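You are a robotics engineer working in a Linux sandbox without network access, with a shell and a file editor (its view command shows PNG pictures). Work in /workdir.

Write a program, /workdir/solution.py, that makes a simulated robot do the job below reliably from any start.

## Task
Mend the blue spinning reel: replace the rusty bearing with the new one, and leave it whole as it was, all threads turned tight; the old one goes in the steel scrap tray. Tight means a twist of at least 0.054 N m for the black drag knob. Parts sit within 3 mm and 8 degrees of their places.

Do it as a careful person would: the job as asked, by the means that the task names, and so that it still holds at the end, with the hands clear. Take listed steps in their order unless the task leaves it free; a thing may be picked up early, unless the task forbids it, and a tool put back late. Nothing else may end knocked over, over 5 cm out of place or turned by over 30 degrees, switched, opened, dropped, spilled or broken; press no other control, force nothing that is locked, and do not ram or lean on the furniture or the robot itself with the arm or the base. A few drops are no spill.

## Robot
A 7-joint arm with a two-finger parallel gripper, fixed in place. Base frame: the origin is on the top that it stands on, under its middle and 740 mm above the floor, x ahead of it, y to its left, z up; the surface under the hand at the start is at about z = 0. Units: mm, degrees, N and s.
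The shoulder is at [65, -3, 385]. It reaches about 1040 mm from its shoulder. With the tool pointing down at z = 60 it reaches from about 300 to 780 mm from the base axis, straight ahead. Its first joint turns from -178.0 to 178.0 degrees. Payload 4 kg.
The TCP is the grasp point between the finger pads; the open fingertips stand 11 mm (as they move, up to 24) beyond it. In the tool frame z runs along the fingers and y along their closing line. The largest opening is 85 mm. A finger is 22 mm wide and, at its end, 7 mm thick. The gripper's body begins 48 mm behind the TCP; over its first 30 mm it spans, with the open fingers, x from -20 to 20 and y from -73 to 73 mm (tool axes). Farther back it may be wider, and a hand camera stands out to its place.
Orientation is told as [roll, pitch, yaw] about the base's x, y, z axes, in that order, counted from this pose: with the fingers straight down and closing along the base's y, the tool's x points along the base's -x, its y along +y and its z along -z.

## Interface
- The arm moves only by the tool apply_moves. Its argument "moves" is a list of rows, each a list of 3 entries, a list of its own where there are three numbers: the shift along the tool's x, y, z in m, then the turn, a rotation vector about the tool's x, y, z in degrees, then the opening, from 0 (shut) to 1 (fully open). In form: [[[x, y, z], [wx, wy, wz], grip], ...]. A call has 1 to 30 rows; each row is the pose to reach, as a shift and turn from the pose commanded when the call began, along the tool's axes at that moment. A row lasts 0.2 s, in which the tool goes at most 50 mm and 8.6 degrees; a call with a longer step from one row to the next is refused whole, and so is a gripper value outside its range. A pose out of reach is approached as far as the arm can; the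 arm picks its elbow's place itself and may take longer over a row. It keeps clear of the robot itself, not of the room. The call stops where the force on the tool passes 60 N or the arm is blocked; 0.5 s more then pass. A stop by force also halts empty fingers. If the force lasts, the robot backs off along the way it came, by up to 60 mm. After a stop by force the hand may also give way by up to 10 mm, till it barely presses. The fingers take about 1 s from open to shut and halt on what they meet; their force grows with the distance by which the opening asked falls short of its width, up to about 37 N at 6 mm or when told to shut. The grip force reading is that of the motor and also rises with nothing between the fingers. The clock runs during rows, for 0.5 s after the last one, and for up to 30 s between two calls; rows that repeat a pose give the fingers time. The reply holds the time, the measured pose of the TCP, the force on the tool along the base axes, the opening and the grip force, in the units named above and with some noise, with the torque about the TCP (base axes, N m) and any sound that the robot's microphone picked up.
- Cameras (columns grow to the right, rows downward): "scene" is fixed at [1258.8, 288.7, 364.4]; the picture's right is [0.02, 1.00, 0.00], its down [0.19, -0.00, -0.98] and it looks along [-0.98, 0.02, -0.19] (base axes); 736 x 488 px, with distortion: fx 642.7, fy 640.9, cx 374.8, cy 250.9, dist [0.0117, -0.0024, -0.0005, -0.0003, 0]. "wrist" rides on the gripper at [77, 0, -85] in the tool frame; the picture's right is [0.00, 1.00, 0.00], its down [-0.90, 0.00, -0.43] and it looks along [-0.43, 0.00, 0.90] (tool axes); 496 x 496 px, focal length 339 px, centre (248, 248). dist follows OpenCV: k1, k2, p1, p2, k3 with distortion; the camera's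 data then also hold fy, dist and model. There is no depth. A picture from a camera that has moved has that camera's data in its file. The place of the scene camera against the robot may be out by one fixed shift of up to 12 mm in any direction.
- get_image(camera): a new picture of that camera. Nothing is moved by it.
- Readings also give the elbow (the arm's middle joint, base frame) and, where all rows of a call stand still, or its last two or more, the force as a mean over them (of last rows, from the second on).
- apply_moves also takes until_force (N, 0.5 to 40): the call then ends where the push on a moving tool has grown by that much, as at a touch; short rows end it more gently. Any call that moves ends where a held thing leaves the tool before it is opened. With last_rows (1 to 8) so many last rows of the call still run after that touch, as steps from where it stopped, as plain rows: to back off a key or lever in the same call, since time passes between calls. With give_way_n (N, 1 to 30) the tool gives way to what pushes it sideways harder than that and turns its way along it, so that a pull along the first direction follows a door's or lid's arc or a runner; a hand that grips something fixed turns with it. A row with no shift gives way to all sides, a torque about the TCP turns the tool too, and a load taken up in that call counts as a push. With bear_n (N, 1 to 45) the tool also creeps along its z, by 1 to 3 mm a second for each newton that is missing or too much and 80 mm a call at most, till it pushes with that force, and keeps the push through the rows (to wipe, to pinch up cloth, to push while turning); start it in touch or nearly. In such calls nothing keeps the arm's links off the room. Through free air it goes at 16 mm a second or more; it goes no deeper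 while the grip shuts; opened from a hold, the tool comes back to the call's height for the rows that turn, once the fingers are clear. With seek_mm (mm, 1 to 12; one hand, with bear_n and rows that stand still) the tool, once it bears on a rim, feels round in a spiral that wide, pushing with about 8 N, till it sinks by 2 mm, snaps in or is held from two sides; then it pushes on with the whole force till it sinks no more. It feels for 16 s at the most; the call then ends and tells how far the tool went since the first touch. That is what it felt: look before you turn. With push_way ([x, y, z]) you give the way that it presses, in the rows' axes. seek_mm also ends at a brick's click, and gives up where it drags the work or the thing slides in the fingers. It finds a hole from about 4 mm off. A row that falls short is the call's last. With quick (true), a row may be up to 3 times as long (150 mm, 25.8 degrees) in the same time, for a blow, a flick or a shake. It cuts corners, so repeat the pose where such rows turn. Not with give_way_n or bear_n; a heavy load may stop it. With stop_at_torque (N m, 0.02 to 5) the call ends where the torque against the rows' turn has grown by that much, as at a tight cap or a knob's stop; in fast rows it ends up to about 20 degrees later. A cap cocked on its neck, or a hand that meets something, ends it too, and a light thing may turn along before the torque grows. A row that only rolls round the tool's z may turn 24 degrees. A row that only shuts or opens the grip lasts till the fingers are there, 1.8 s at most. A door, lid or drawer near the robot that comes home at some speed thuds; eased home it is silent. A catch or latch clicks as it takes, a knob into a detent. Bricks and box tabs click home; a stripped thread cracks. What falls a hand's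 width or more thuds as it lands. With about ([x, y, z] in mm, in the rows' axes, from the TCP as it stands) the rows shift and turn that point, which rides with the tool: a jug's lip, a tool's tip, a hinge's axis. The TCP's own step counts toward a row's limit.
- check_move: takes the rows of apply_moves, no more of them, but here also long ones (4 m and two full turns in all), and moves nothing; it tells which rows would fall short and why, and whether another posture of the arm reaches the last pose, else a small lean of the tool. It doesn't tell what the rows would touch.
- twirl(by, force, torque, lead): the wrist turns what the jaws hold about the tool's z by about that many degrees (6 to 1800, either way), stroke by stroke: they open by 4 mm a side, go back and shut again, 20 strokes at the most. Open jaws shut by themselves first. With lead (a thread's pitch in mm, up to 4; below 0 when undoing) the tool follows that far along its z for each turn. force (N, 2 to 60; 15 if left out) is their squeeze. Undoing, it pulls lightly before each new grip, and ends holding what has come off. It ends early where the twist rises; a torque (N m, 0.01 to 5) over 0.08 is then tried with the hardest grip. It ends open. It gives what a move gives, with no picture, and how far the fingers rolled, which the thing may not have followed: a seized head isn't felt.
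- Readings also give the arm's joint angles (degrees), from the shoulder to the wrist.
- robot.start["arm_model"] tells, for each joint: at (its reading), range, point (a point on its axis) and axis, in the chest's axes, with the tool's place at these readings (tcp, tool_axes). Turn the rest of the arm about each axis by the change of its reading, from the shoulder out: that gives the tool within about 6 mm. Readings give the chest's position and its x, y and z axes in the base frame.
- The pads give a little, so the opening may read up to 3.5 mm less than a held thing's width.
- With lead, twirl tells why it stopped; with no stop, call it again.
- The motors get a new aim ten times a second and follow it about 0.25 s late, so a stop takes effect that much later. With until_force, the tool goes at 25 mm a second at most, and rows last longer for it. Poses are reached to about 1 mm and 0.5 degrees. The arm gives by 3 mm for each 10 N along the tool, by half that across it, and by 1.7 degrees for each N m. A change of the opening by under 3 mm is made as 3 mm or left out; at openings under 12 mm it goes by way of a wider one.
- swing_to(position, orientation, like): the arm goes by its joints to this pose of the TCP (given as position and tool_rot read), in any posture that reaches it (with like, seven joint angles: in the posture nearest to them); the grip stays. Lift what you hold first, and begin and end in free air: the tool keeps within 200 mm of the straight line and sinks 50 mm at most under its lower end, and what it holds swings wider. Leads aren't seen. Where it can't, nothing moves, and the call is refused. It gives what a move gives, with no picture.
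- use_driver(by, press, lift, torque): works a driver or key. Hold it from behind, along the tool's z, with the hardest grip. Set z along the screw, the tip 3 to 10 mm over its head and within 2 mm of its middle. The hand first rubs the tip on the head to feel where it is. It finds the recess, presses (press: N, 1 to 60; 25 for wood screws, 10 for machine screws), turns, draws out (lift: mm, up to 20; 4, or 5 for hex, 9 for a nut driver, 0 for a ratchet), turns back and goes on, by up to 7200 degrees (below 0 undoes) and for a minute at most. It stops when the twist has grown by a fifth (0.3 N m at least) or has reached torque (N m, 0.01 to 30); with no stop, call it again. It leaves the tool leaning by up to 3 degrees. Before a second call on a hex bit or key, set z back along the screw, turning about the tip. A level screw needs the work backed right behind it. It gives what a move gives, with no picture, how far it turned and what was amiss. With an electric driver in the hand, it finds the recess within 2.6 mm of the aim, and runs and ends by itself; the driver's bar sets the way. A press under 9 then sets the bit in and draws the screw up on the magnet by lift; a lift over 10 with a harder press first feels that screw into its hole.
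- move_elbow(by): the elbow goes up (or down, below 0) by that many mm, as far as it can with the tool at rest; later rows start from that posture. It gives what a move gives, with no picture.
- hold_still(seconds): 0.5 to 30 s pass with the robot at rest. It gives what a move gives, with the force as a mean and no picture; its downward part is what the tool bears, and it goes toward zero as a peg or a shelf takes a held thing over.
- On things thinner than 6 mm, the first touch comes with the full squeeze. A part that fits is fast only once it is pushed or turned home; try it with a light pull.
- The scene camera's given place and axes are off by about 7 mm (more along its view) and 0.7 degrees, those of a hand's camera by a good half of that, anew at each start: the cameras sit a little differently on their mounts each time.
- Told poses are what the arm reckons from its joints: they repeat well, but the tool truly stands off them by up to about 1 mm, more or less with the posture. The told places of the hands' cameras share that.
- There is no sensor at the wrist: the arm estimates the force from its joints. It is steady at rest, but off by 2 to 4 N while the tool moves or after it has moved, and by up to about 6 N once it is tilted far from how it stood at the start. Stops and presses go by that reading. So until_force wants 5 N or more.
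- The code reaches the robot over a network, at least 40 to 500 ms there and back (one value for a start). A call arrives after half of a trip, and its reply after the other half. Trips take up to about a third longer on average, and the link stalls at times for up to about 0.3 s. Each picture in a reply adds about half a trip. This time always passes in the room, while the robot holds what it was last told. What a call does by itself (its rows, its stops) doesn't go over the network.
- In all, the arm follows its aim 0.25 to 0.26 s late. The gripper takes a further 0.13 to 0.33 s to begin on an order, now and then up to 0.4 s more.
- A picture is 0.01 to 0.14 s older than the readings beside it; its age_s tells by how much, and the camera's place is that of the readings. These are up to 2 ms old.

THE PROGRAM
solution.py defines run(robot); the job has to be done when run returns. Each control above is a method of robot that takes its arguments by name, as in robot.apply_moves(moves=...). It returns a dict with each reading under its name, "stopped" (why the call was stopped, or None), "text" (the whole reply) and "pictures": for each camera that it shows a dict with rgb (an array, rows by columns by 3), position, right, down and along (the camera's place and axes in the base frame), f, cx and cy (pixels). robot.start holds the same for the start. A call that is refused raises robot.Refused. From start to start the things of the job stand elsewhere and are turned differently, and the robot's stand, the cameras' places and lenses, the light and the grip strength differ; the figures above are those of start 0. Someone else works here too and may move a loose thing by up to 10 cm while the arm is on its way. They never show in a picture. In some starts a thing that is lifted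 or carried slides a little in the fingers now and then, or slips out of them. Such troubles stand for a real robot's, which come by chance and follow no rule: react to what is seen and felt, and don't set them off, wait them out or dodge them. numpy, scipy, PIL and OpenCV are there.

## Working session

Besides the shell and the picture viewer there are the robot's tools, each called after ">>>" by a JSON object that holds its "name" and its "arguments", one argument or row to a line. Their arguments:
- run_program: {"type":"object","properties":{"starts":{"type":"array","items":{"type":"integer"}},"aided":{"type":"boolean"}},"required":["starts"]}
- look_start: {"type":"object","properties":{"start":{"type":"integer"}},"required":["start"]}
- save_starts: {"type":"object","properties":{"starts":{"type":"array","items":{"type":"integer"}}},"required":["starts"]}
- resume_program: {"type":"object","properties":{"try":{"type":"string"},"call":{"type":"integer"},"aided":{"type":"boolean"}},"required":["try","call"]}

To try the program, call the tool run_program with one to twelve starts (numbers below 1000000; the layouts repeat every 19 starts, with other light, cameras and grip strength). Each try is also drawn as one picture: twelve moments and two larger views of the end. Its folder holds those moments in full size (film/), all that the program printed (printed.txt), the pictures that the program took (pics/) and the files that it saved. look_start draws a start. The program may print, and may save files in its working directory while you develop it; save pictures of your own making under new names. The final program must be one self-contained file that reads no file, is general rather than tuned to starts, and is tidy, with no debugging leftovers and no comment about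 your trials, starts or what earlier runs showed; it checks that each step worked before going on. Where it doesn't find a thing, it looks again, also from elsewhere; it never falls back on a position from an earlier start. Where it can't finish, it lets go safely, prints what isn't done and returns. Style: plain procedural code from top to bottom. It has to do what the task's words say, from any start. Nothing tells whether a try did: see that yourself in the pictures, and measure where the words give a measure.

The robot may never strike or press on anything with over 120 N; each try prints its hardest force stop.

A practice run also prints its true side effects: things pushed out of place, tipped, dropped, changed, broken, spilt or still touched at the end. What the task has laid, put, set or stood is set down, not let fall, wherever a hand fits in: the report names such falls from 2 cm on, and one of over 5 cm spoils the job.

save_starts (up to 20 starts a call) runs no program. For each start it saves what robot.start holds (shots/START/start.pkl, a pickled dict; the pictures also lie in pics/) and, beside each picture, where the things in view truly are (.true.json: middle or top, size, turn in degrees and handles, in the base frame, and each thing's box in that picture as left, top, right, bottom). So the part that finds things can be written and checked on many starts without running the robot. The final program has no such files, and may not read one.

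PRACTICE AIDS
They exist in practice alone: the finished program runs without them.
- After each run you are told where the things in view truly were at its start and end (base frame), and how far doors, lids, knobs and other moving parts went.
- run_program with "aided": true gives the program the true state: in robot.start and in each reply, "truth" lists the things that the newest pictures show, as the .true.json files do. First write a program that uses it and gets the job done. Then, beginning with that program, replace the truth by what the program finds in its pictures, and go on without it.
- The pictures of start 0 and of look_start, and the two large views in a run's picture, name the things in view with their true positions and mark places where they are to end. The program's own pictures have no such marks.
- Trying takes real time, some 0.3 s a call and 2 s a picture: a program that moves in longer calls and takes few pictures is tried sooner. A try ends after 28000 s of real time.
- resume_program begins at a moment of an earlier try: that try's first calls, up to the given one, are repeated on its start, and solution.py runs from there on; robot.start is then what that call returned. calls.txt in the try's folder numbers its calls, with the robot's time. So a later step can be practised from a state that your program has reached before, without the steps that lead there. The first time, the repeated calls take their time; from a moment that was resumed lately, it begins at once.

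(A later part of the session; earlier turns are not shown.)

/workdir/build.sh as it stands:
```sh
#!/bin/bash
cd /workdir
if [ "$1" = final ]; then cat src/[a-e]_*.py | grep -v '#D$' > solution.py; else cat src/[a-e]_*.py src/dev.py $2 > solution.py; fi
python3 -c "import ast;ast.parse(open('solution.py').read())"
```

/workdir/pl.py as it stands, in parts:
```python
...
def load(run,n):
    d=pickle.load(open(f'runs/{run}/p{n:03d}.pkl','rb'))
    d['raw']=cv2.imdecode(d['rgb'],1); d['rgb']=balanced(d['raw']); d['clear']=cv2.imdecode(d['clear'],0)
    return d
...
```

```bash
cd /workdir && grep -n -E "PRINT|=====|grasp|spot|seated|in hand" runs/024_start66/log.txt | cut -c1-220; n=$(grep -n "does not come to rest" runs/024_start66/log.txt | cut -d: -f1); sed -n "$((n-45)),$((n+3))p" runs/024_start66/log.txt | cut -c1-220
```

```text
1:===== find the reel, the tray and the new bearing
2:===== take off the drag knob
3:===== take off the spool
4:===== take off the click gear
5:===== put the rusty bearing in the scrap tray
6:===== fit the new bearing
17:PRINT The spool is in the way of the new bearing; parking it elsewhere.
26:grasp spool offset=[ 0.    0.   17.04] yaw=140.00 lean=0.00 slide=0.00 bite=3.00 room=20.63 cost=0.20 hold=39.00 width=56.30 opening=72.00 square=True
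40:spot spool [531.09 -32.02  14.  ] offset=[ 0.    0.   17.06] yaw=140.00 lean=0.00 slide=0.00 bite=3.00 room=43.91 cost=0.00
63:grasp new bearing offset=[-0.13  0.09 23.42] yaw=145.00 lean=-15.00 slide=6.21 bite=1.82 room=15.08 cost=51.19 hold=4.50 width=19.70 opening=32.00 square=False
77:spot new bearing [672.51  66.97  14.  ] offset=[-0.13  0.09 23.42] yaw=145.00 lean=-15.00 slide=6.21 bite=1.82 room=19.70 cost=0.00
105:grasp new bearing offset=[ 0.   0.  21.4] yaw=175.30 lean=0.00 slide=0.00 bite=3.00 room=8.78 cost=13.65 hold=4.50 width=19.70 opening=32.00 square=True
123:in hand new bearing 1.20 [-1.11 -0.23  0.  ]
131:seated new bearing 0.00
140:===== fit the click gear
151:grasp click gear offset=[ 0.    0.   21.09] yaw=200.00 lean=0.00 slide=0.00 bite=3.00 room=15.06 cost=2.60 hold=4.50 width=24.30 opening=36.00 square=True
170:in hand click gear 0.95 [ 0.14 -0.27 -0.  ]
180:seated click gear -4.20
182:PRINT the click gear does not come to rest on its seat; trying again
185:spot click gear [693.73  88.19  14.  ] offset=[ 0.    0.   21.09] yaw=149.90 lean=0.00 slide=0.00 bite=3.00 room=14.86 cost=0.88
209:grasp click gear offset=[ 0.    0.   21.09] yaw=149.70 lean=0.00 slide=0.00 bite=3.00 room=13.43 cost=3.73 hold=4.50 width=24.30 opening=36.00 square=True
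227:in hand click gear 0.93 [ 1.87 -0.04 -0.  ]
228:spot click gear [707.87 144.76  14.  ] offset=[ 0.    0.   21.13] yaw=135.00 lean=0.00 slide=0.00 bite=3.00 room=16.56 cost=0.00
250:grasp click gear offset=[ 0.    0.   21.09] yaw=135.10 lean=0.00 slide=0.00 bite=3.00 room=16.36 cost=0.00 hold=4.50 width=24.30 opening=36.00 square=True
268:in hand click gear 0.94 [ 0.56 -0.27  0.  ]
275:seated click gear 0.50
284:===== fit the spool
297:grasp spool offset=[ 0.    0.   17.04] yaw=140.30 lean=0.00 slide=0.00 bite=3.00 room=42.06 cost=0.21 hold=39.00 width=56.30 opening=72.00 square=True
316:in hand spool 0.66 [ 0.69 -0.62  0.  ]
323:seated spool -0.10
333:===== screw the drag knob tight
346:grasp drag knob offset=[ 0.   0.  21.4] yaw=225.46 lean=0.00 slide=0.00 bite=3.00 room=16.82 cost=1.10 hold=10.80 width=6.50 opening=24.00 square=True
367:in hand drag knob 0.47 [ 0.13 -0.64 -0.  ]
456:PRINT The drag knob is tight: 0.41 N m.
466:PRINT The reel is mended.
PIC 20 new [583, 138, 133] t0 y-120 | gear [643, 252, 18] t0 y105 | spool [532, -32, 38] t0 y42 | knob [616, 25, 22] t0 y45 | reel [545, 129, 94] t0 y45 | tray [803, 221, 23] t16 y146
height on shaft new bearing [-0.69  0.45 -2.  ] 1.04 0.53
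  is_part new bearing [582.29 138.58 135.  ] [0. 0. 1.] [0.59 0.69] [0.74 0.92]
===== fit the click gear
   . apply 2  453.80 (231) [569.7, 151.2, 232.2] [0.5, -0.1, 134.8] F [0.3, -0.2, -0.7] Tz 0.23 w 30.70 j [30, 24, -48]
PIC 21 new [583, 138, 133] t0 y-120 | gear [643, 252, 18] t0 y105 | spool [532, -32, 38] t0 y42 | knob [616, 25, 22] t0 y45 | reel [545, 129, 94] t0 y45 | tray [803, 221, 23] t16 y146
  is_part new bearing [582.65 138.18 137.  ] [0. 0. 1.] [0.53] [0.74]
   . apply 5  456.60 (234) [597.1, 297.7, 231.6] [0.2, -0.1, 134.8] F [-0.5, -0.8, -0.2] Tz 0.15 w 30.70 j [39, 23, -63]
PIC 22 new [583, 138, 133] t0 y-120 | gear [643, 252, 18] t0 y105 | spool [532, -32, 38] t0 y42 | knob [616, 25, 22] t0 y45 | reel [545, 129, 94] t0 y45 | tray [803, 221, 23] t16 y146
  likely click gear 1.14 [642.01 252.03  23.  ]
   . apply 4  458.60 (237) [679.3, 213.5, 231.1] [0.3, -0.3, 134.9] F [0.6, 0.4, -1.5] Tz 0.06 w 30.70 j [26, 22, -55]
PIC 23 new [583, 138, 133] t0 y-120 | gear [643, 252, 18] t0 y105 | spool [532, -32, 38] t0 y42 | knob [616, 25, 22] t0 y45 | rusty [821, 239, 14] t16 y-29 | reel [545, 129, 94] t0 y45 | tray [803, 221, 23] t16 y146
  flat click gear 1.19 [642.33 251.97  23.  ]
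  is_part click gear [642.33 251.97  23.  ] [0. 0. 1.] [0.8  0.81] [0.9  0.76]
grasp click gear offset=[ 0.    0.   21.09] yaw=200.00 lean=0.00 slide=0.00 bite=3.00 room=15.06 cost=2.60 hold=4.50 width=24.30 opening=36.00 square=True
   . apply 9  461.90 (242) [642.7, 251.3, 231.9] [0.0, -0.2, -159.9] F [0.5, -2.6, -0.7] Tz -0.05 w 30.70 j [27, 10, 1]
   . apply 1  463.80 (245) [641.6, 251.7, 231.4] [0.0, -0.2, -159.9] F [0.7, -0.6, 0.2] Tz 0.11 w 35.50 j [27, 10, 1]
   . apply 6  465.60 (247) [641.4, 251.1, 93.7] [0.0, -0.3, -159.9] F [-0.2, -1.9, 0.2] Tz 0.12 w 35.50 j [27, 8, 2]
   . apply 1  466.50 (248) [642.1, 252.7, 94.7] [0.0, -0.3, -159.9] F [-0.2, -0.2, -0.6] Tz 0.10 w 35.50 j [27, 8, 2]
PIC 24 new [583, 138, 133] t0 y-120 | gear [643, 252, 18] t0 y105 | spool [532, -32, 38] t0 y42 | knob [616, 25, 22] t0 y45 | reel [545, 129, 94] t0 y45 | tray [803, 221, 23] t16 y146
  again [0.63 0.28 0.  ]
  is_part click gear [642.96 252.25  23.  ] [0. 0. 1.] [0.6  0.78] [0.89 0.75]
   . apply 11 {'until_force': 7.0} 469.70 (252) [643.0, 252.6, 51.9] [0.0, -0.3, -159.9] F [-0.1, -1.7, -1.8] Tz 0.04 w 35.50 j [27, 8, 2]
PIC 25 new [583, 138, 133] t0 y-120 | gear [643, 252, 18] t0 y105 | spool [532, -32, 38] t0 y42 | knob [616, 25, 22] t0 y45 | reel [545, 129, 94] t0 y45 | tray [803, 221, 23] t16 y146
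  again [-0.06  0.01  0.  ]
  is_part click gear [642.9  252.27  23.  ] [0. 0. 1.] [0.61 0.6 ] [0.78 0.89]
   . apply 4 {'until_force': 7.0} 471.60 (255) [642.7, 252.9, 39.6] [0.0, -0.3, -159.9] F [-0.5, -1.0, 0.1] Tz 0.07 w 35.50 j [27, 8, 2]
   . apply 1  473.10 (258) [643.0, 252.9, 40.2] [0.0, -0.2, -159.9] F [-0.5, -1.3, 0.3] Tz 0.06 w 24.40 j [27, 8, 2]
   . apply 4  474.60 (262) [642.6, 252.6, 65.4] [0.0, -0.3, -159.9] F [-2.3, -1.5, -0.9] Tz 0.03 w 24.40 j [27, 8, 2]
   . apply 7  476.60 (265) [642.2, 252.2, 232.4] [0.0, -0.1, -159.9] F [-0.8, -1.2, -2.6] Tz -0.02 w 24.40 j [27, 10, 1]
   . apply 2  477.80 (267) [640.2, 207.8, 232.3] [-0.1, 0.1, -159.9] F [0.9, -0.2, -0.8] Tz 0.05 w 24.40 j [24, 10, 5]
   . apply 9  480.20 (272) [582.5, 138.6, 232.0] [0.2, 0.1, 134.9] F [0.0, -1.3, -0.2] Tz 0.10 w 24.40 j [29, 25, -46]
PIC 26 new [583, 138, 133] t0 y-120 | gear [582, 139, 210] t0 y39 | spool [532, -32, 38] t0 y42 | knob [616, 25, 22] t0 y45 | reel [545, 129, 94] t0 y45 | tray [803, 221, 23] t16 y146
in hand click gear 0.95 [ 0.14 -0.27 -0.  ]
   . apply 1  481.50 (274) [582.0, 139.0, 232.7] [0.2, 0.1, 135.0] F [-0.3, -1.7, 0.1] Tz 0.08 w 24.40 j [29, 25, -46]
   . apply 2  482.60 (276) [581.8, 138.0, 207.3] [-0.1, -0.1, 135.0] F [-1.4, -0.2, -1.7] Tz -0.02 w 24.40 j [29, 25, -44]
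   . apply 11 {'until_force': 5.5} 485.00 (283) [583.1, 137.5, 198.9] [-0.2, 0.1, 135.0] F [1.6, -2.3, 0.1] Tz -0.11 w 24.40 j [29, 25, -44]
     >> stopped in row 9: touch
   . apply 3 {'bear_n': 8, 'seek_mm': 5} 505.90 (390) [584.0, 137.3, 157.9] [-0.7, -0.2, 134.9] F [-3.5, 2.1, 8.4] Tz -0.08 w 23.70 j [27, 23, -42]
     >> the tool went since the first touch: [0.7, -0.2, -5.3]
   . apply 1  506.80 (396) [584.0, 137.1, 157.8] [0.0, -0.2, 135.1] F [-2.6, 2.9, 2.3] Tz 0.10 w 23.70 j [28, 23, -42]
   . apply 3 {'until_force': 6.0} 508.10 (401) [583.7, 136.9, 163.8] [0.0, -0.2, 135.1] F [0.5, 2.1, -2.0] Tz 0.16 w 23.70 j [28, 23, -43]
   . apply 4 {'until_force': 5.5} 509.60 (407) [583.7, 137.0, 159.0] [0.0, -0.2, 135.1] F [-0.9, 3.0, 2.1] Tz -0.03 w 23.70 j [28, 23, -43]
seated click gear -4.20
   . apply 12 {'until_force': 7.0} 512.60 (420) [585.6, 132.7, 205.0] [0.2, 0.1, 134.9] F [-0.7, -2.8, -1.4] Tz 0.01 w 23.70 j [28, 24, -44]
PRINT the click gear does not come to rest on its seat; trying again
   . apply 2  513.80 (423) [585.4, 132.9, 231.0] [0.2, 0.2, 134.9] F [0.2, -1.1, -0.1] Tz 0.06 w 23.70 j [28, 25, -45]
   . apply 1  514.60 (425) [584.1, 137.6, 231.4] [0.2, 0.1, 134.9] F [-1.0, -1.8, 0.9] Tz 0.05 w 23.70 j [29, 25, -45]
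spot click gear [693.73  88.19  14.  ] offset=[ 0.    0.   21.09] yaw=149.90 lean=0.00 slide=0.00 bite=3.00 room=14.86 cost=0.88
```

```bash
cd /workdir && grep -E " 35[0-4]\.[0-9] s" runs/023_start66/calls.txt; python3 mkres.py 023_start66 8 5 'S.lost = "spool"; S.last_seen["spool"] = np.array([707., 146, 14])' && ./build.sh dev res.py && grep places res.py
```

```text
200 350.6 s apply_moves
201 352.7 s apply_moves
202 354.2 s apply_moves
203 354.4 s get_image
        S.places = {'new bearing': np.array([680.902, 109.296, 14.0]), 'drag knob': np.array([615.945, 24.547, 14.0]), 'click gear': np.array([644.23, 250.821, 14.0]), 'rusty bearing': np.array([823.161, 242.434, 0.0])}
        S.last_seen = dict(S.places); S.stack = []; S.grip = min(1.0, S.reply["width"] / 85); S.first_turns = {'drag knob': S.reel[2], 'spool': S.reel[2] + 20}
```

>>> {"name": "resume_program", "arguments": {
  "try": "023_start66",
  "call": 201,
  "aided": true
}}

```text
start 66: the program ran to its end; ended at 811 s after 265 calls; force stops 0; side effects: none; picture: runs/025_start66/film.png
truly, at the start (base frame, mm): new bearing middle [650.0, 80.0, 18.0], turned -85.0 degrees; spool with green line middle [583.0, 138.0, 148.0], turned 45.0 degrees; black drag knob middle [583.0, 138.0, 177.0], turned 45.0 degrees; scrap top [801.0, 219.0, 18.0], turned 146.0 degrees; blue spinning reel middle [545.0, 128.0, 94.0], turned 45.0 degrees; spinning reel leaflet middle [342.0, 290.0, 133.0], turned 40.0 degrees; reel service board middle [587.0, 120.0, 7.0], turned 45.0 degrees
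truly, at the end (base frame, mm): spool with green line middle [583.0, 138.0, 148.0], turned 165.0 degrees; black drag knob middle [584.0, 139.0, 177.0], turned 46.0 degrees; scrap top [804.0, 221.0, 17.0], turned 145.0 degrees; blue spinning reel middle [546.0, 129.0, 94.0], turned 45.0 degrees; reel service board middle [587.0, 121.0, 7.0], turned 45.0 degrees; spinning reel leaflet middle [342.0, 290.0, 133.0], turned 40.0 degrees; steel scrap tray middle [805.0, 223.0, 23.0], turned 145.0 degrees
The spool is in the way of the new bearing; parking it elsewhere.
The drag knob is tight: 0.42 N m.
The reel is mended.
```

```bash
cd /workdir && ./build.sh final && python3 lint.py | grep -v "unused local"; wc solution.py; grep -n "dbg\|keep(\|open(\|pickle" solution.py; grep -n "#" solution.py | cut -c1-170; awk 'length>125' solution.py
```

```text
unused []
S attrs not initialised ['__dict__', 'aim', 'aim_axes', 'axes', 'lean', 'position', 'reply', 'yaw']
long lines []
 1560  9421 72582 solution.py
18:TRAVEL_Z = 232.0                 # the fingertips pass over the reel when the TCP is this high
20:MAT_COLOUR = (0.59, 1.0, 0.78)   # red, green and blue of the board's mat in white light
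21:TIGHT_TWIST = 0.3                # N m; well over the 0.054 asked and over the reading's noise
23:# seat: height of the part's underside on the reel. face: height of its round pattern over its
24:# underside. hold: height at which it is gripped. width: what the jaws read when they hold it.
25:# edges: radii of the face's circles. tint: a colour, its band, and the bands that lack it.
39:KNOB_RIM = (4.5, 35.0, 47.0)     # hold, width and opening for a grip on the knob's rim
41:# The reel is told from its shaft, with x toward the bail and y toward the crank.
42:# Rods have a radius and corners: the post, leg, body, rotor, rotor arms, bail, crank and handle.
48:# Shapes are rounded boxes: x, y, yaw, half length, half width, rounding, top.
50:# The leaflet leans away from the board's edge on the side of the crank.
54:S = SimpleNamespace()            # what is known of the robot and the room
65:# ---------------------------------------------------------------- geometry
123:# ---------------------------------------------------------------- pictures
177:    if name == "brass":                                      # it glares white when it mirrors the light
238:    if name == "drag knob" and pixel < 0.7:                  # the ticks of its scale run across the circles
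241:    elif name == "drag knob":                                # from afar they make a band of edges that run any way
375:# ---------------------------------------------------------------- the hand and what is in its way
517:# ---------------------------------------------------------------- moving
541:        if np.linalg.norm(turn - before) > 180:              # keep counting on past half a turn
622:    if S.held:                                               # parts come to and from the shaft over the reel's open side
657:# ---------------------------------------------------------------- looking for things
796:    score = np.maximum(score, np.minimum(0.3 + 1.5 * patch, 0.6) + 0.02 * patch)   # a patch may be the part aslant
820:    if name == "drag knob":                                  # the grey stand may be as dark as the knob
822:    if name == "spool" and min(circles) > 0.38:              # and as grey as the spool
882:    if flat and (beyond_doubt or name == "spool"):           # from one side, a part that leans can look flat
982:# ---------------------------------------------------------------- handling parts
1033:            if name in ("click gear", "spool"):              # as it was set down, so that it goes back as it was
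1051:    if name == "drag knob":                                  # by its fin, or else by its rim
1106:    if free:                                                 # the fingertips are now just over the part
1150:            continue                                         # it could not be picked up squarely from there
1152:        for lean in [] if held.square else leans:            # what slant is left, the part loses as it is let go
1387:    may_tip = outside(S.tray, board) < 2                     # it still lies flat, perhaps over the board's edge
1406:# ---------------------------------------------------------------- the steps of the job
1557:            if step is not scrap or S.stack or S.held:       # with the shaft bare, the reel can still be built up
```

>>> {"name": "run_program", "arguments": {
  "starts": [95,98,104,107,108,110,111,112,113,97,102,106]
}}

```text
start 95: the program ran to its end; ended at 567 s after 320 calls; force stops 0; side effects: none; picture: runs/026_start95/film.png
truly, at the start (base frame, mm): new bearing middle [489.0, 397.0, 18.0], turned 172.0 degrees; spool with green line middle [407.0, 315.0, 148.0], turned 45.0 degrees; black drag knob middle [407.0, 315.0, 177.0], turned 45.0 degrees; scrap top [573.0, 435.0, 18.0], turned -73.0 degrees; blue spinning reel middle [368.0, 305.0, 94.0], turned 45.0 degrees; reel service board middle [410.0, 297.0, 7.0], turned 45.0 degrees
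truly, at the end (base frame, mm): spool with green line middle [407.0, 316.0, 148.0], turned 45.0 degrees; black drag knob middle [407.0, 316.0, 177.0], turned 47.0 degrees; rusty bearing middle [575.0, 438.0, 22.0], turned 105.0 degrees; scrap top [574.0, 436.0, 18.0], turned -73.0 degrees; blue spinning reel middle [369.0, 306.0, 94.0], turned 45.0 degrees; reel service board middle [411.0, 298.0, 7.0], turned 45.0 degrees; spinning reel leaflet middle [137.0, 423.0, 133.0], turned 40.0 degrees; steel scrap tray middle [574.0, 436.0, 24.0], turned -73.0 degrees
The drag knob is tight: 0.42 N m.
The reel is mended.

start 98: the program ran to its end; ended at 902 s after 459 calls; force stops 0; side effects: none; picture: runs/026_start98/film.png
truly, at the start (base frame, mm): new bearing middle [808.0, 165.0, 18.0], turned 43.0 degrees; spool with green line middle [619.0, 103.0, 148.0], turned 45.0 degrees; black drag knob middle [619.0, 103.0, 177.0], turned 45.0 degrees; scrap top [768.0, 41.0, 16.0], turned -141.0 degrees; spinning reel leaflet middle [502.0, 345.0, 133.0], turned 47.0 degrees; blue spinning reel middle [581.0, 93.0, 94.0], turned 45.0 degrees; reel service board middle [622.0, 85.0, 7.0], turned 45.0 degrees
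truly, at the end (base frame, mm): spool with green line middle [619.0, 102.0, 148.0], turned 44.0 degrees; black drag knob middle [618.0, 102.0, 177.0], turned 46.0 degrees; rusty bearing middle [767.0, 38.0, 20.0], turned 46.0 degrees; scrap top [769.0, 39.0, 15.0], turned -140.0 degrees; blue spinning reel middle [580.0, 93.0, 94.0], turned 45.0 degrees; reel service board middle [622.0, 85.0, 7.0], turned 45.0 degrees; steel scrap tray middle [770.0, 38.0, 21.0], turned -140.0 degrees; spinning reel leaflet middle [502.0, 345.0, 133.0], turned 47.0 degrees
the drag knob was not seen on the reel; trying again
the drag knob was not seen on the reel; trying again
the drag knob was not seen on the reel; trying again
the drag knob was not seen on the reel; trying again
the drag knob was not seen on the reel; trying again
The drag knob is tight: 0.67 N m.
The reel is mended.

start 104: the program ran to its end; ended at 601 s after 369 calls; force stops 0; side effects: none; picture: runs/026_start104/film.png
truly, at the start (base frame, mm): new bearing middle [650.0, 80.0, 18.0], turned -85.0 degrees; spool with green line middle [583.0, 138.0, 148.0], turned 45.0 degrees; black drag knob middle [583.0, 138.0, 177.0], turned 45.0 degrees; scrap top [801.0, 219.0, 18.0], turned 146.0 degrees; blue spinning reel middle [545.0, 128.0, 94.0], turned 45.0 degrees
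truly, at the end (base frame, mm): spool with green line middle [584.0, 137.0, 148.0], turned 44.0 degrees; black drag knob middle [583.0, 138.0, 177.0], turned 47.0 degrees; scrap top [803.0, 220.0, 17.0], turned 146.0 degrees; blue spinning reel middle [545.0, 128.0, 94.0], turned 45.0 degrees; reel service board middle [587.0, 120.0, 7.0], turned 45.0 degrees; spinning reel leaflet middle [342.0, 290.0, 133.0], turned 40.0 degrees; steel scrap tray middle [804.0, 222.0, 23.0], turned 146.0 degrees
The drag knob is tight: 0.71 N m.
The reel is mended.

start 107: the program ran to its end; ended at 550 s after 329 calls; force stops 0; side effects: none; picture: runs/026_start107/film.png
truly, at the start (base frame, mm): new bearing middle [613.0, 285.0, 18.0], turned 117.0 degrees; spool with green line middle [548.0, 173.0, 148.0], turned 45.0 degrees; black drag knob middle [548.0, 173.0, 177.0], turned 45.0 degrees; scrap top [758.0, 167.0, 15.0], turned 60.0 degrees
truly, at the end (base frame, mm): spool with green line middle [549.0, 174.0, 148.0], turned 40.0 degrees; black drag knob middle [549.0, 174.0, 177.0], turned 48.0 degrees; rusty bearing middle [760.0, 168.0, 20.0], turned 44.0 degrees; scrap top [760.0, 166.0, 15.0], turned 59.0 degrees; blue spinning reel middle [511.0, 164.0, 94.0], turned 45.0 degrees; reel service board middle [552.0, 156.0, 7.0], turned 45.0 degrees; spinning reel leaflet middle [410.0, 399.0, 133.0], turned 54.0 degrees; steel scrap tray middle [760.0, 165.0, 21.0], turned 59.0 degrees
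the drag knob slipped out of the fingers; trying again
The drag knob is tight: 0.74 N m.
The reel is mended.

start 108: the program ran to its end; ended at 643 s after 375 calls; force stops 0; side effects: none; picture: runs/026_start108/film.png
truly, at the start (base frame, mm): new bearing middle [370.0, 514.0, 11.0], turned 155.0 degrees; spool with green line middle [490.0, 365.0, 148.0], turned 180.0 degrees; black drag knob middle [490.0, 365.0, 177.0], turned 180.0 degrees; scrap top [361.0, 384.0, 18.0], turned 5.0 degrees; spinning reel leaflet middle [544.0, 104.0, 133.0], turned -179.0 degrees; blue spinning reel middle [524.0, 345.0, 94.0], turned -180.0 degrees; steel scrap tray middle [361.0, 384.0, 24.0], turned 5.0 degrees; reel service board middle [500.0, 380.0, 7.0], turned -180.0 degrees
truly, at the end (base frame, mm): spool with green line middle [490.0, 366.0, 148.0], turned 179.0 degrees; black drag knob middle [490.0, 365.0, 177.0], turned 2.0 degrees; rusty bearing middle [361.0, 382.0, 22.0], turned -150.0 degrees; scrap top [361.0, 384.0, 18.0], turned 5.0 degrees; blue spinning reel middle [523.0, 345.0, 94.0], turned -180.0 degrees; steel scrap tray middle [361.0, 384.0, 24.0], turned 5.0 degrees; reel service board middle [500.0, 380.0, 7.0], turned 180.0 degrees; spinning reel leaflet middle [544.0, 104.0, 133.0], turned -179.0 degrees
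The drag knob is tight: 0.50 N m.
The reel is mended.

start 110: the program ran to its end; ended at 665 s after 396 calls; force stops 0; side effects: none; picture: runs/026_start110/film.png
truly, at the start (base frame, mm): new bearing middle [686.0, 115.0, 18.0], turned 18.0 degrees; spool with green line middle [583.0, 138.0, 148.0], turned 45.0 degrees; black drag knob middle [583.0, 138.0, 177.0], turned 45.0 degrees; scrap top [698.0, 240.0, 18.0], turned 64.0 degrees; blue spinning reel middle [545.0, 128.0, 94.0], turned 45.0 degrees
truly, at the end (base frame, mm): spool with green line middle [584.0, 138.0, 148.0], turned 44.0 degrees; black drag knob middle [584.0, 139.0, 177.0], turned 48.0 degrees; rusty bearing middle [698.0, 243.0, 22.0], turned 60.0 degrees; scrap top [698.0, 240.0, 18.0], turned 64.0 degrees; blue spinning reel middle [546.0, 129.0, 94.0], turned 45.0 degrees; reel service board middle [587.0, 121.0, 7.0], turned 45.0 degrees; spinning reel leaflet middle [434.0, 357.0, 133.0], turned 47.0 degrees; steel scrap tray middle [698.0, 240.0, 24.0], turned 64.0 degrees
the fingers closed to 0.0 mm and missed the new bearing; trying again
The drag knob is tight: 0.55 N m.
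The reel is mended.

start 111: the program ran to its end; ended at 675 s after 374 calls; force stops 0; side effects: none; picture: runs/026_start111/film.png
truly, at the start (base frame, mm): new bearing middle [384.0, 361.0, 18.0], turned -19.0 degrees; spool with green line middle [490.0, 365.0, 148.0], turned 180.0 degrees; black drag knob middle [490.0, 365.0, 177.0], turned 180.0 degrees; scrap top [283.0, 478.0, 18.0], turned -27.0 degrees; steel scrap tray middle [283.0, 478.0, 24.0], turned -27.0 degrees
truly, at the end (base frame, mm): spool with green line middle [492.0, 366.0, 148.0], turned 179.0 degrees; black drag knob middle [491.0, 365.0, 177.0], turned 1.0 degrees; rusty bearing middle [288.0, 486.0, 22.0], turned 150.0 degrees; scrap top [284.0, 478.0, 18.0], turned -27.0 degrees; blue spinning reel middle [525.0, 345.0, 94.0], turned 180.0 degrees; reel service board middle [501.0, 380.0, 7.0], turned 180.0 degrees; steel scrap tray middle [284.0, 478.0, 24.0], turned -27.0 degrees; spinning reel leaflet middle [517.0, 89.0, 133.0], turned 178.0 degrees
the spool is no longer where it was; trying again
The drag knob is tight: 0.69 N m.
The reel is mended.

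start 112: the program ran to its end; ended at 613 s after 340 calls; force stops 0; side effects: none; picture: runs/026_start112/film.png
truly, at the start (base frame, mm): new bearing middle [695.0, 230.0, 4.0], turned 16.0 degrees; spool with green line middle [477.0, 244.0, 148.0], turned 45.0 degrees; black drag knob middle [477.0, 244.0, 177.0], turned 45.0 degrees; scrap top [569.0, 364.0, 18.0], turned 45.0 degrees; blue spinning reel middle [439.0, 234.0, 94.0], turned 45.0 degrees; reel service board middle [481.0, 226.0, 7.0], turned 45.0 degrees; steel scrap tray middle [569.0, 364.0, 24.0], turned 45.0 degrees
truly, at the end (base frame, mm): spool with green line middle [478.0, 244.0, 148.0], turned 45.0 degrees; black drag knob middle [478.0, 244.0, 177.0], turned 47.0 degrees; rusty bearing middle [568.0, 365.0, 22.0], turned 45.0 degrees; scrap top [570.0, 364.0, 18.0], turned 45.0 degrees; blue spinning reel middle [440.0, 235.0, 94.0], turned 45.0 degrees; reel service board middle [481.0, 226.0, 7.0], turned 45.0 degrees; spinning reel leaflet middle [311.0, 466.0, 133.0], turned 42.0 degrees; steel scrap tray middle [570.0, 364.0, 24.0], turned 45.0 degrees
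The drag knob is tight: 0.37 N m.
The reel is mended.

start 113: the program ran to its end; ended at 569 s after 326 calls; force stops 0; side effects: none; picture: runs/026_start113/film.png
truly, at the start (base frame, mm): new bearing middle [364.0, 534.0, 4.0], turned -161.0 degrees; spool with green line middle [490.0, 365.0, 148.0], turned 180.0 degrees; black drag knob middle [490.0, 365.0, 177.0], turned 180.0 degrees; scrap top [448.0, 506.0, 18.0], turned -168.0 degrees
truly, at the end (base frame, mm): spool with green line middle [491.0, 364.0, 148.0], turned -180.0 degrees; black drag knob middle [490.0, 365.0, 177.0], turned 2.0 degrees; rusty bearing middle [448.0, 512.0, 21.0], turned 180.0 degrees; scrap top [448.0, 509.0, 17.0], turned -168.0 degrees; blue spinning reel middle [524.0, 344.0, 94.0], turned -180.0 degrees; reel service board middle [500.0, 380.0, 7.0], turned -180.0 degrees; steel scrap tray middle [448.0, 510.0, 23.0], turned -168.0 degrees; spinning reel leaflet middle [581.0, 84.0, 133.0], turned 173.0 degrees
The drag knob is tight: 0.44 N m.
The reel is mended.

start 97: the program ran to its end; ended at 513 s after 338 calls; force stops 0; side effects: none; picture: runs/026_start97/film.png
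truly, at the start (base frame, mm): new bearing middle [658.0, 9.0, 18.0], turned -121.0 degrees; spool with green line middle [619.0, 103.0, 148.0], turned 45.0 degrees; black drag knob middle [619.0, 103.0, 177.0], turned 45.0 degrees; scrap top [713.0, 190.0, 18.0], turned 55.0 degrees; spinning reel leaflet middle [361.0, 213.0, 133.0], turned 50.0 degrees
truly, at the end (base frame, mm): new bearing middle [619.0, 102.0, 133.0], turned -122.0 degrees; brass click gear middle [619.0, 103.0, 141.0], turned 46.0 degrees; spool with green line middle [435.0, -165.0, 24.0], turned -150.0 degrees; black drag knob middle [742.0, 66.0, 22.0], turned 115.0 degrees; rusty bearing middle [713.0, 192.0, 22.0], turned 90.0 degrees; scrap top [713.0, 189.0, 18.0], turned 55.0 degrees; blue spinning reel middle [580.0, 93.0, 94.0], turned 45.0 degrees; spinning reel leaflet middle [361.0, 213.0, 133.0], turned 50.0 degrees
the click gear slipped out of the fingers; trying again
the spool is no longer where it was; trying again
the spool slipped out of the fingers; trying again
Could not fit the spool: the spool was not found.
Not done: fit the spool; screw the drag knob tight.

start 102: the program ran to its end; ended at 557 s after 333 calls; force stops 0; side effects: none; picture: runs/026_start102/film.png
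truly, at the start (base frame, mm): new bearing middle [759.0, 75.0, 18.0], turned 105.0 degrees; spool with green line middle [619.0, 103.0, 148.0], turned 45.0 degrees; black drag knob middle [619.0, 103.0, 177.0], turned 45.0 degrees; scrap top [711.0, 206.0, 18.0], turned -178.0 degrees; blue spinning reel middle [580.0, 93.0, 94.0], turned 45.0 degrees; reel service board middle [622.0, 85.0, 7.0], turned 45.0 degrees
truly, at the end (base frame, mm): spool with green line middle [620.0, 102.0, 148.0], turned 45.0 degrees; black drag knob middle [619.0, 102.0, 177.0], turned 47.0 degrees; rusty bearing middle [710.0, 207.0, 22.0], turned 0.0 degrees; scrap top [711.0, 206.0, 18.0], turned -178.0 degrees; blue spinning reel middle [581.0, 93.0, 94.0], turned 45.0 degrees; reel service board middle [622.0, 85.0, 7.0], turned 45.0 degrees; spinning reel leaflet middle [431.0, 310.0, 133.0], turned 37.0 degrees; steel scrap tray middle [711.0, 206.0, 24.0], turned -178.0 degrees
The drag knob is tight: 0.68 N m.
The reel is mended.

start 106: the program ran to its end; ended at 670 s after 345 calls; force stops 0; side effects: none; picture: runs/026_start106/film.png
truly, at the start (base frame, mm): new bearing middle [772.0, 112.0, 18.0], turned 79.0 degrees; spool with green line middle [619.0, 103.0, 148.0], turned 45.0 degrees; black drag knob middle [619.0, 103.0, 177.0], turned 45.0 degrees; scrap top [701.0, 203.0, 18.0], turned -9.0 degrees; blue spinning reel middle [580.0, 93.0, 94.0], turned 45.0 degrees; reel service board middle [622.0, 85.0, 7.0], turned 45.0 degrees; spinning reel leaflet middle [441.0, 296.0, 133.0], turned 42.0 degrees
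truly, at the end (base frame, mm): spool with green line middle [619.0, 103.0, 148.0], turned 44.0 degrees; black drag knob middle [619.0, 103.0, 177.0], turned 48.0 degrees; rusty bearing middle [700.0, 204.0, 22.0], turned 148.0 degrees; scrap top [701.0, 203.0, 18.0], turned -9.0 degrees; blue spinning reel middle [580.0, 93.0, 94.0], turned 45.0 degrees; reel service board middle [622.0, 85.0, 7.0], turned 45.0 degrees; spinning reel leaflet middle [441.0, 296.0, 133.0], turned 42.0 degrees; steel scrap tray middle [701.0, 203.0, 24.0], turned -9.0 degrees
the drag knob slipped out of the fingers; trying again
The drag knob is tight: 0.54 N m.
The reel is mended.
```

View /workdir/runs/026_start97/film.png

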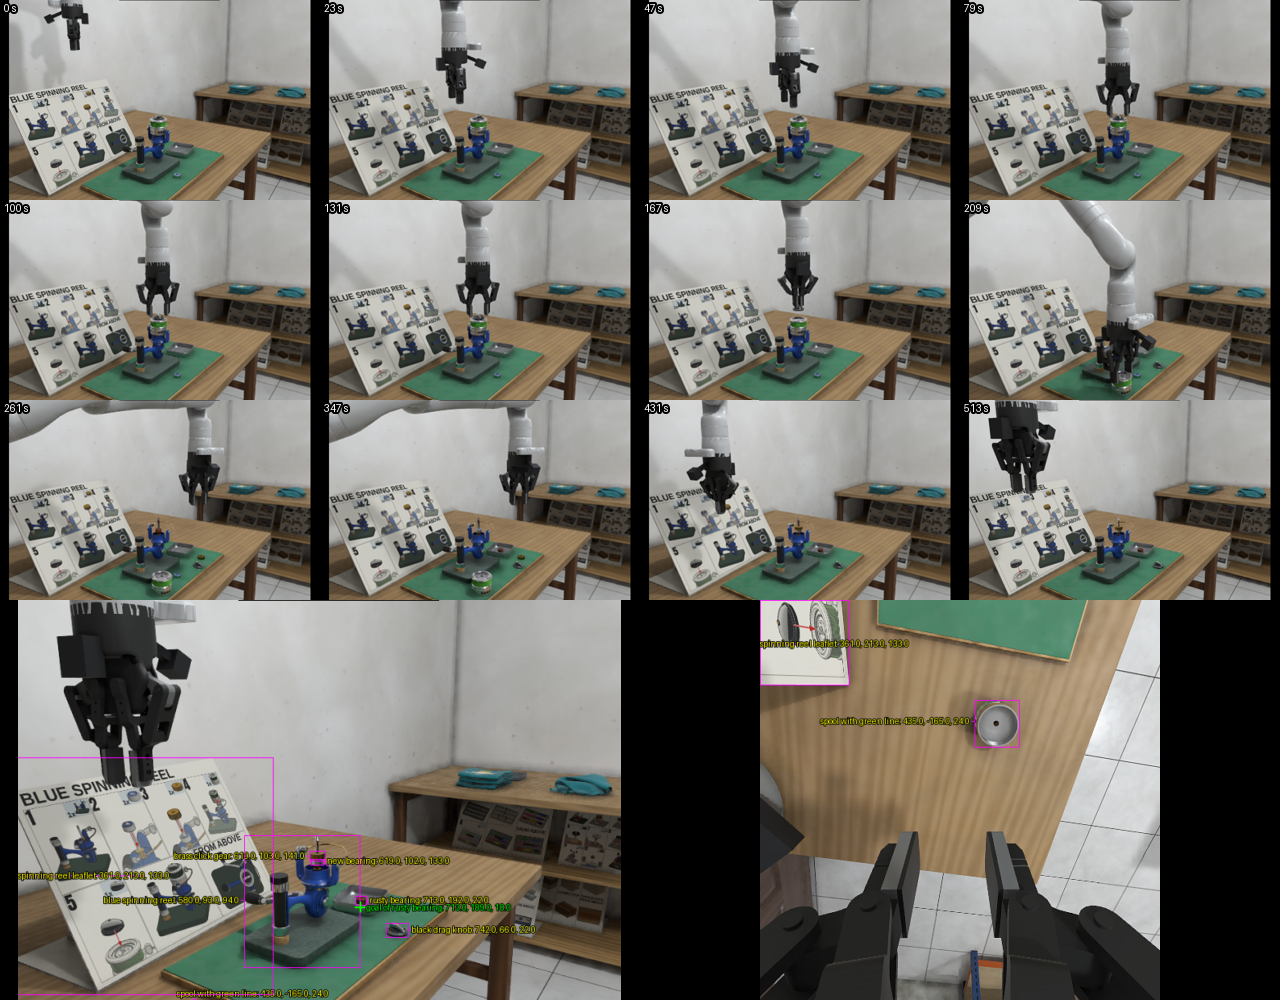

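```bash
cd /workdir; ls runs/026_start97 runs/026_start97/pics | head -30; ls runs/026_start97/pics | wc -l; cat runs/026_start97/printed.txt; tail -90 runs/026_start97/calls.txt | tr '\n' ';'; ls runs/026_start97/pics | tail -50 | tr '\n' ' '
```

```text
runs/026_start97:
calls.txt
film
film.png
pics
printed.txt
solution.py

runs/026_start97/pics:
000_scene.json
000_scene.png
000_wrist.json
000_wrist.png
001_scene.json
001_scene.png
002_wrist.json
002_wrist.png
007_wrist.json
007_wrist.png
009_wrist.json
009_wrist.png
012_wrist.json
012_wrist.png
014_wrist.json
014_wrist.png
017_wrist.json
017_wrist.png
019_wrist.json
019_wrist.png
023_wrist.json
182
the click gear slipped out of the fingers; trying again
the spool is no longer where it was; trying again
the spool slipped out of the fingers; trying again
Could not fit the spool: the spool was not found.
Not done: fit the spool; screw the drag knob tight.
249 392.1 s get_image;250 393.7 s apply_moves;251 394.0 s get_image;252 395.5 s apply_moves;253 395.7 s get_image;254 397.8 s apply_moves;255 398.7 s apply_moves;256 400.4 s apply_moves;257 400.6 s get_image;258 403.4 s apply_moves;259 403.6 s get_image;260 405.2 s apply_moves;261 407.0 s apply_moves;262 408.5 s apply_moves;263 410.4 s apply_moves;264 411.3 s apply_moves;265 413.1 s apply_moves;266 413.3 s get_image;267 414.6 s apply_moves;268 414.9 s get_image;269 418.5 s apply_moves;270 418.7 s get_image;271 420.7 s apply_moves;272 420.9 s get_image;273 422.8 s apply_moves;274 423.0 s get_image;275 425.4 s apply_moves;276 425.6 s get_image;277 427.6 s apply_moves;278 427.7 s get_image;279 431.1 s apply_moves;280 431.2 s get_image;281 435.0 s apply_moves;282 435.1 s get_image;283 436.9 s apply_moves;284 437.0 s get_image;285 439.4 s apply_moves;286 439.6 s get_image;287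 442.1 s apply_moves;288 442.3 s get_image;289 444.7 s apply_moves;290 444.8 s get_image;291 447.7 s apply_moves;292 447.9 s get_image;293 450.0 s apply_moves;294 450.2 s get_image;295 452.6 s apply_moves;296 452.7 s get_image;297 455.2 s apply_moves;298 455.4 s get_image;299 457.5 s apply_moves;300 457.6 s get_image;301 460.1 s apply_moves;302 460.3 s get_image;303 464.0 s apply_moves;304 464.1 s get_image;305 467.2 s apply_moves;306 467.4 s get_image;307 470.7 s apply_moves;308 470.8 s get_image;309 473.1 s apply_moves;310 473.2 s get_image;311 475.3 s apply_moves;312 475.4 s get_image;313 477.8 s apply_moves;314 477.9 s get_image;315 479.9 s apply_moves;316 480.0 s get_image;317 481.7 s apply_moves;318 481.9 s get_image;319 484.3 s apply_moves;320 484.5 s get_image;321 486.8 s apply_moves;322 487.0 s get_image;323 489.1 s apply_moves;324 489.3 s get_image;325 494.2 s apply_moves;326 494.4 s get_image;327 498.1 s apply_moves;328 499.5 s apply_moves;329 499.7 s get_image;330 502.0 s apply_moves;331 503.1 s apply_moves;332 504.5 s apply_moves;333 504.7 s get_image;334 506.7 s apply_moves;335 509.9 s apply_moves;336 510.1 s get_image;337 511.8 s apply_moves;338 513.0 s apply_moves;325_wrist.json 325_wrist.png 327_wrist.json 327_wrist.png 329_wrist.json 329_wrist.png 331_wrist.json 331_wrist.png 333_wrist.json 333_wrist.png 335_wrist.json 335_wrist.png 337_wrist.json 337_wrist.png 340_wrist.json 340_wrist.png 342_wrist.json 342_wrist.png 344_wrist.json 344_wrist.png 346_wrist.json 346_wrist.png 348_wrist.json 348_wrist.png 350_wrist.json 350_wrist.png 352_wrist.json 352_wrist.png 354_wrist.json 354_wrist.png 356_wrist.json 356_wrist.png 359_wrist.json 359_wrist.png 361_wrist.json 361_wrist.png 363_wrist.json 363_wrist.png 365_wrist.json 365_wrist.png 367_wrist.json 367_wrist.png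 369_wrist.json 369_wrist.png 372_wrist.json 372_wrist.png 376_wrist.json 376_wrist.png 380_wrist.json 380_wrist.png 
```

```bash
cd /workdir && cat > mp.py <<'EOF'
import sys,glob,json,cv2,numpy as np
run=sys.argv[1]; lo,hi=int(sys.argv[2]),int(sys.argv[3]); nc=int(sys.argv[4]) if len(sys.argv)>4 else 5; sz=int(sys.argv[5]) if len(sys.argv)>5 else 300
fs=[f for f in sorted(glob.glob(f'runs/{run}/pics/*_wrist.png')) if lo<=int(f.split('/')[-1][:3])<=hi]
ims=[]
for f in fs:
    im=cv2.resize(cv2.imread(f),(sz,sz),interpolation=cv2.INTER_AREA); j=json.load(open(f[:-3]+'json'))
    cv2.putText(im,f.split('/')[-1][:3]+' '+str([int(x) for x in j['position']]),(3,14),0,0.45,(0,255,255),1); ims.append(im)
while len(ims)%nc: ims.append(np.zeros_like(ims[0]))
cv2.imwrite('m.png',np.vstack([np.hstack(ims[i:i+nc]) for i in range(0,len(ims),nc)]))
EOF
python3 mp.py 026_start97 280 335 5 300; cp m.png m1.png; python3 mp.py 026_start98 1 200 7 220; cp m.png m2.png; cat runs/026_start97/pics/325_wrist.json
```

```text
{"position": [672.3, 217.8, 316.4], "right": [-0.9608, 0.2773, -0.003], "down": [0.2493, 0.8686, 0.4283], "along": [0.1214, 0.4108, -0.9036], "f": 338.8, "cx": 248.0, "cy": 248.0, "age_s": 0.029}
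```

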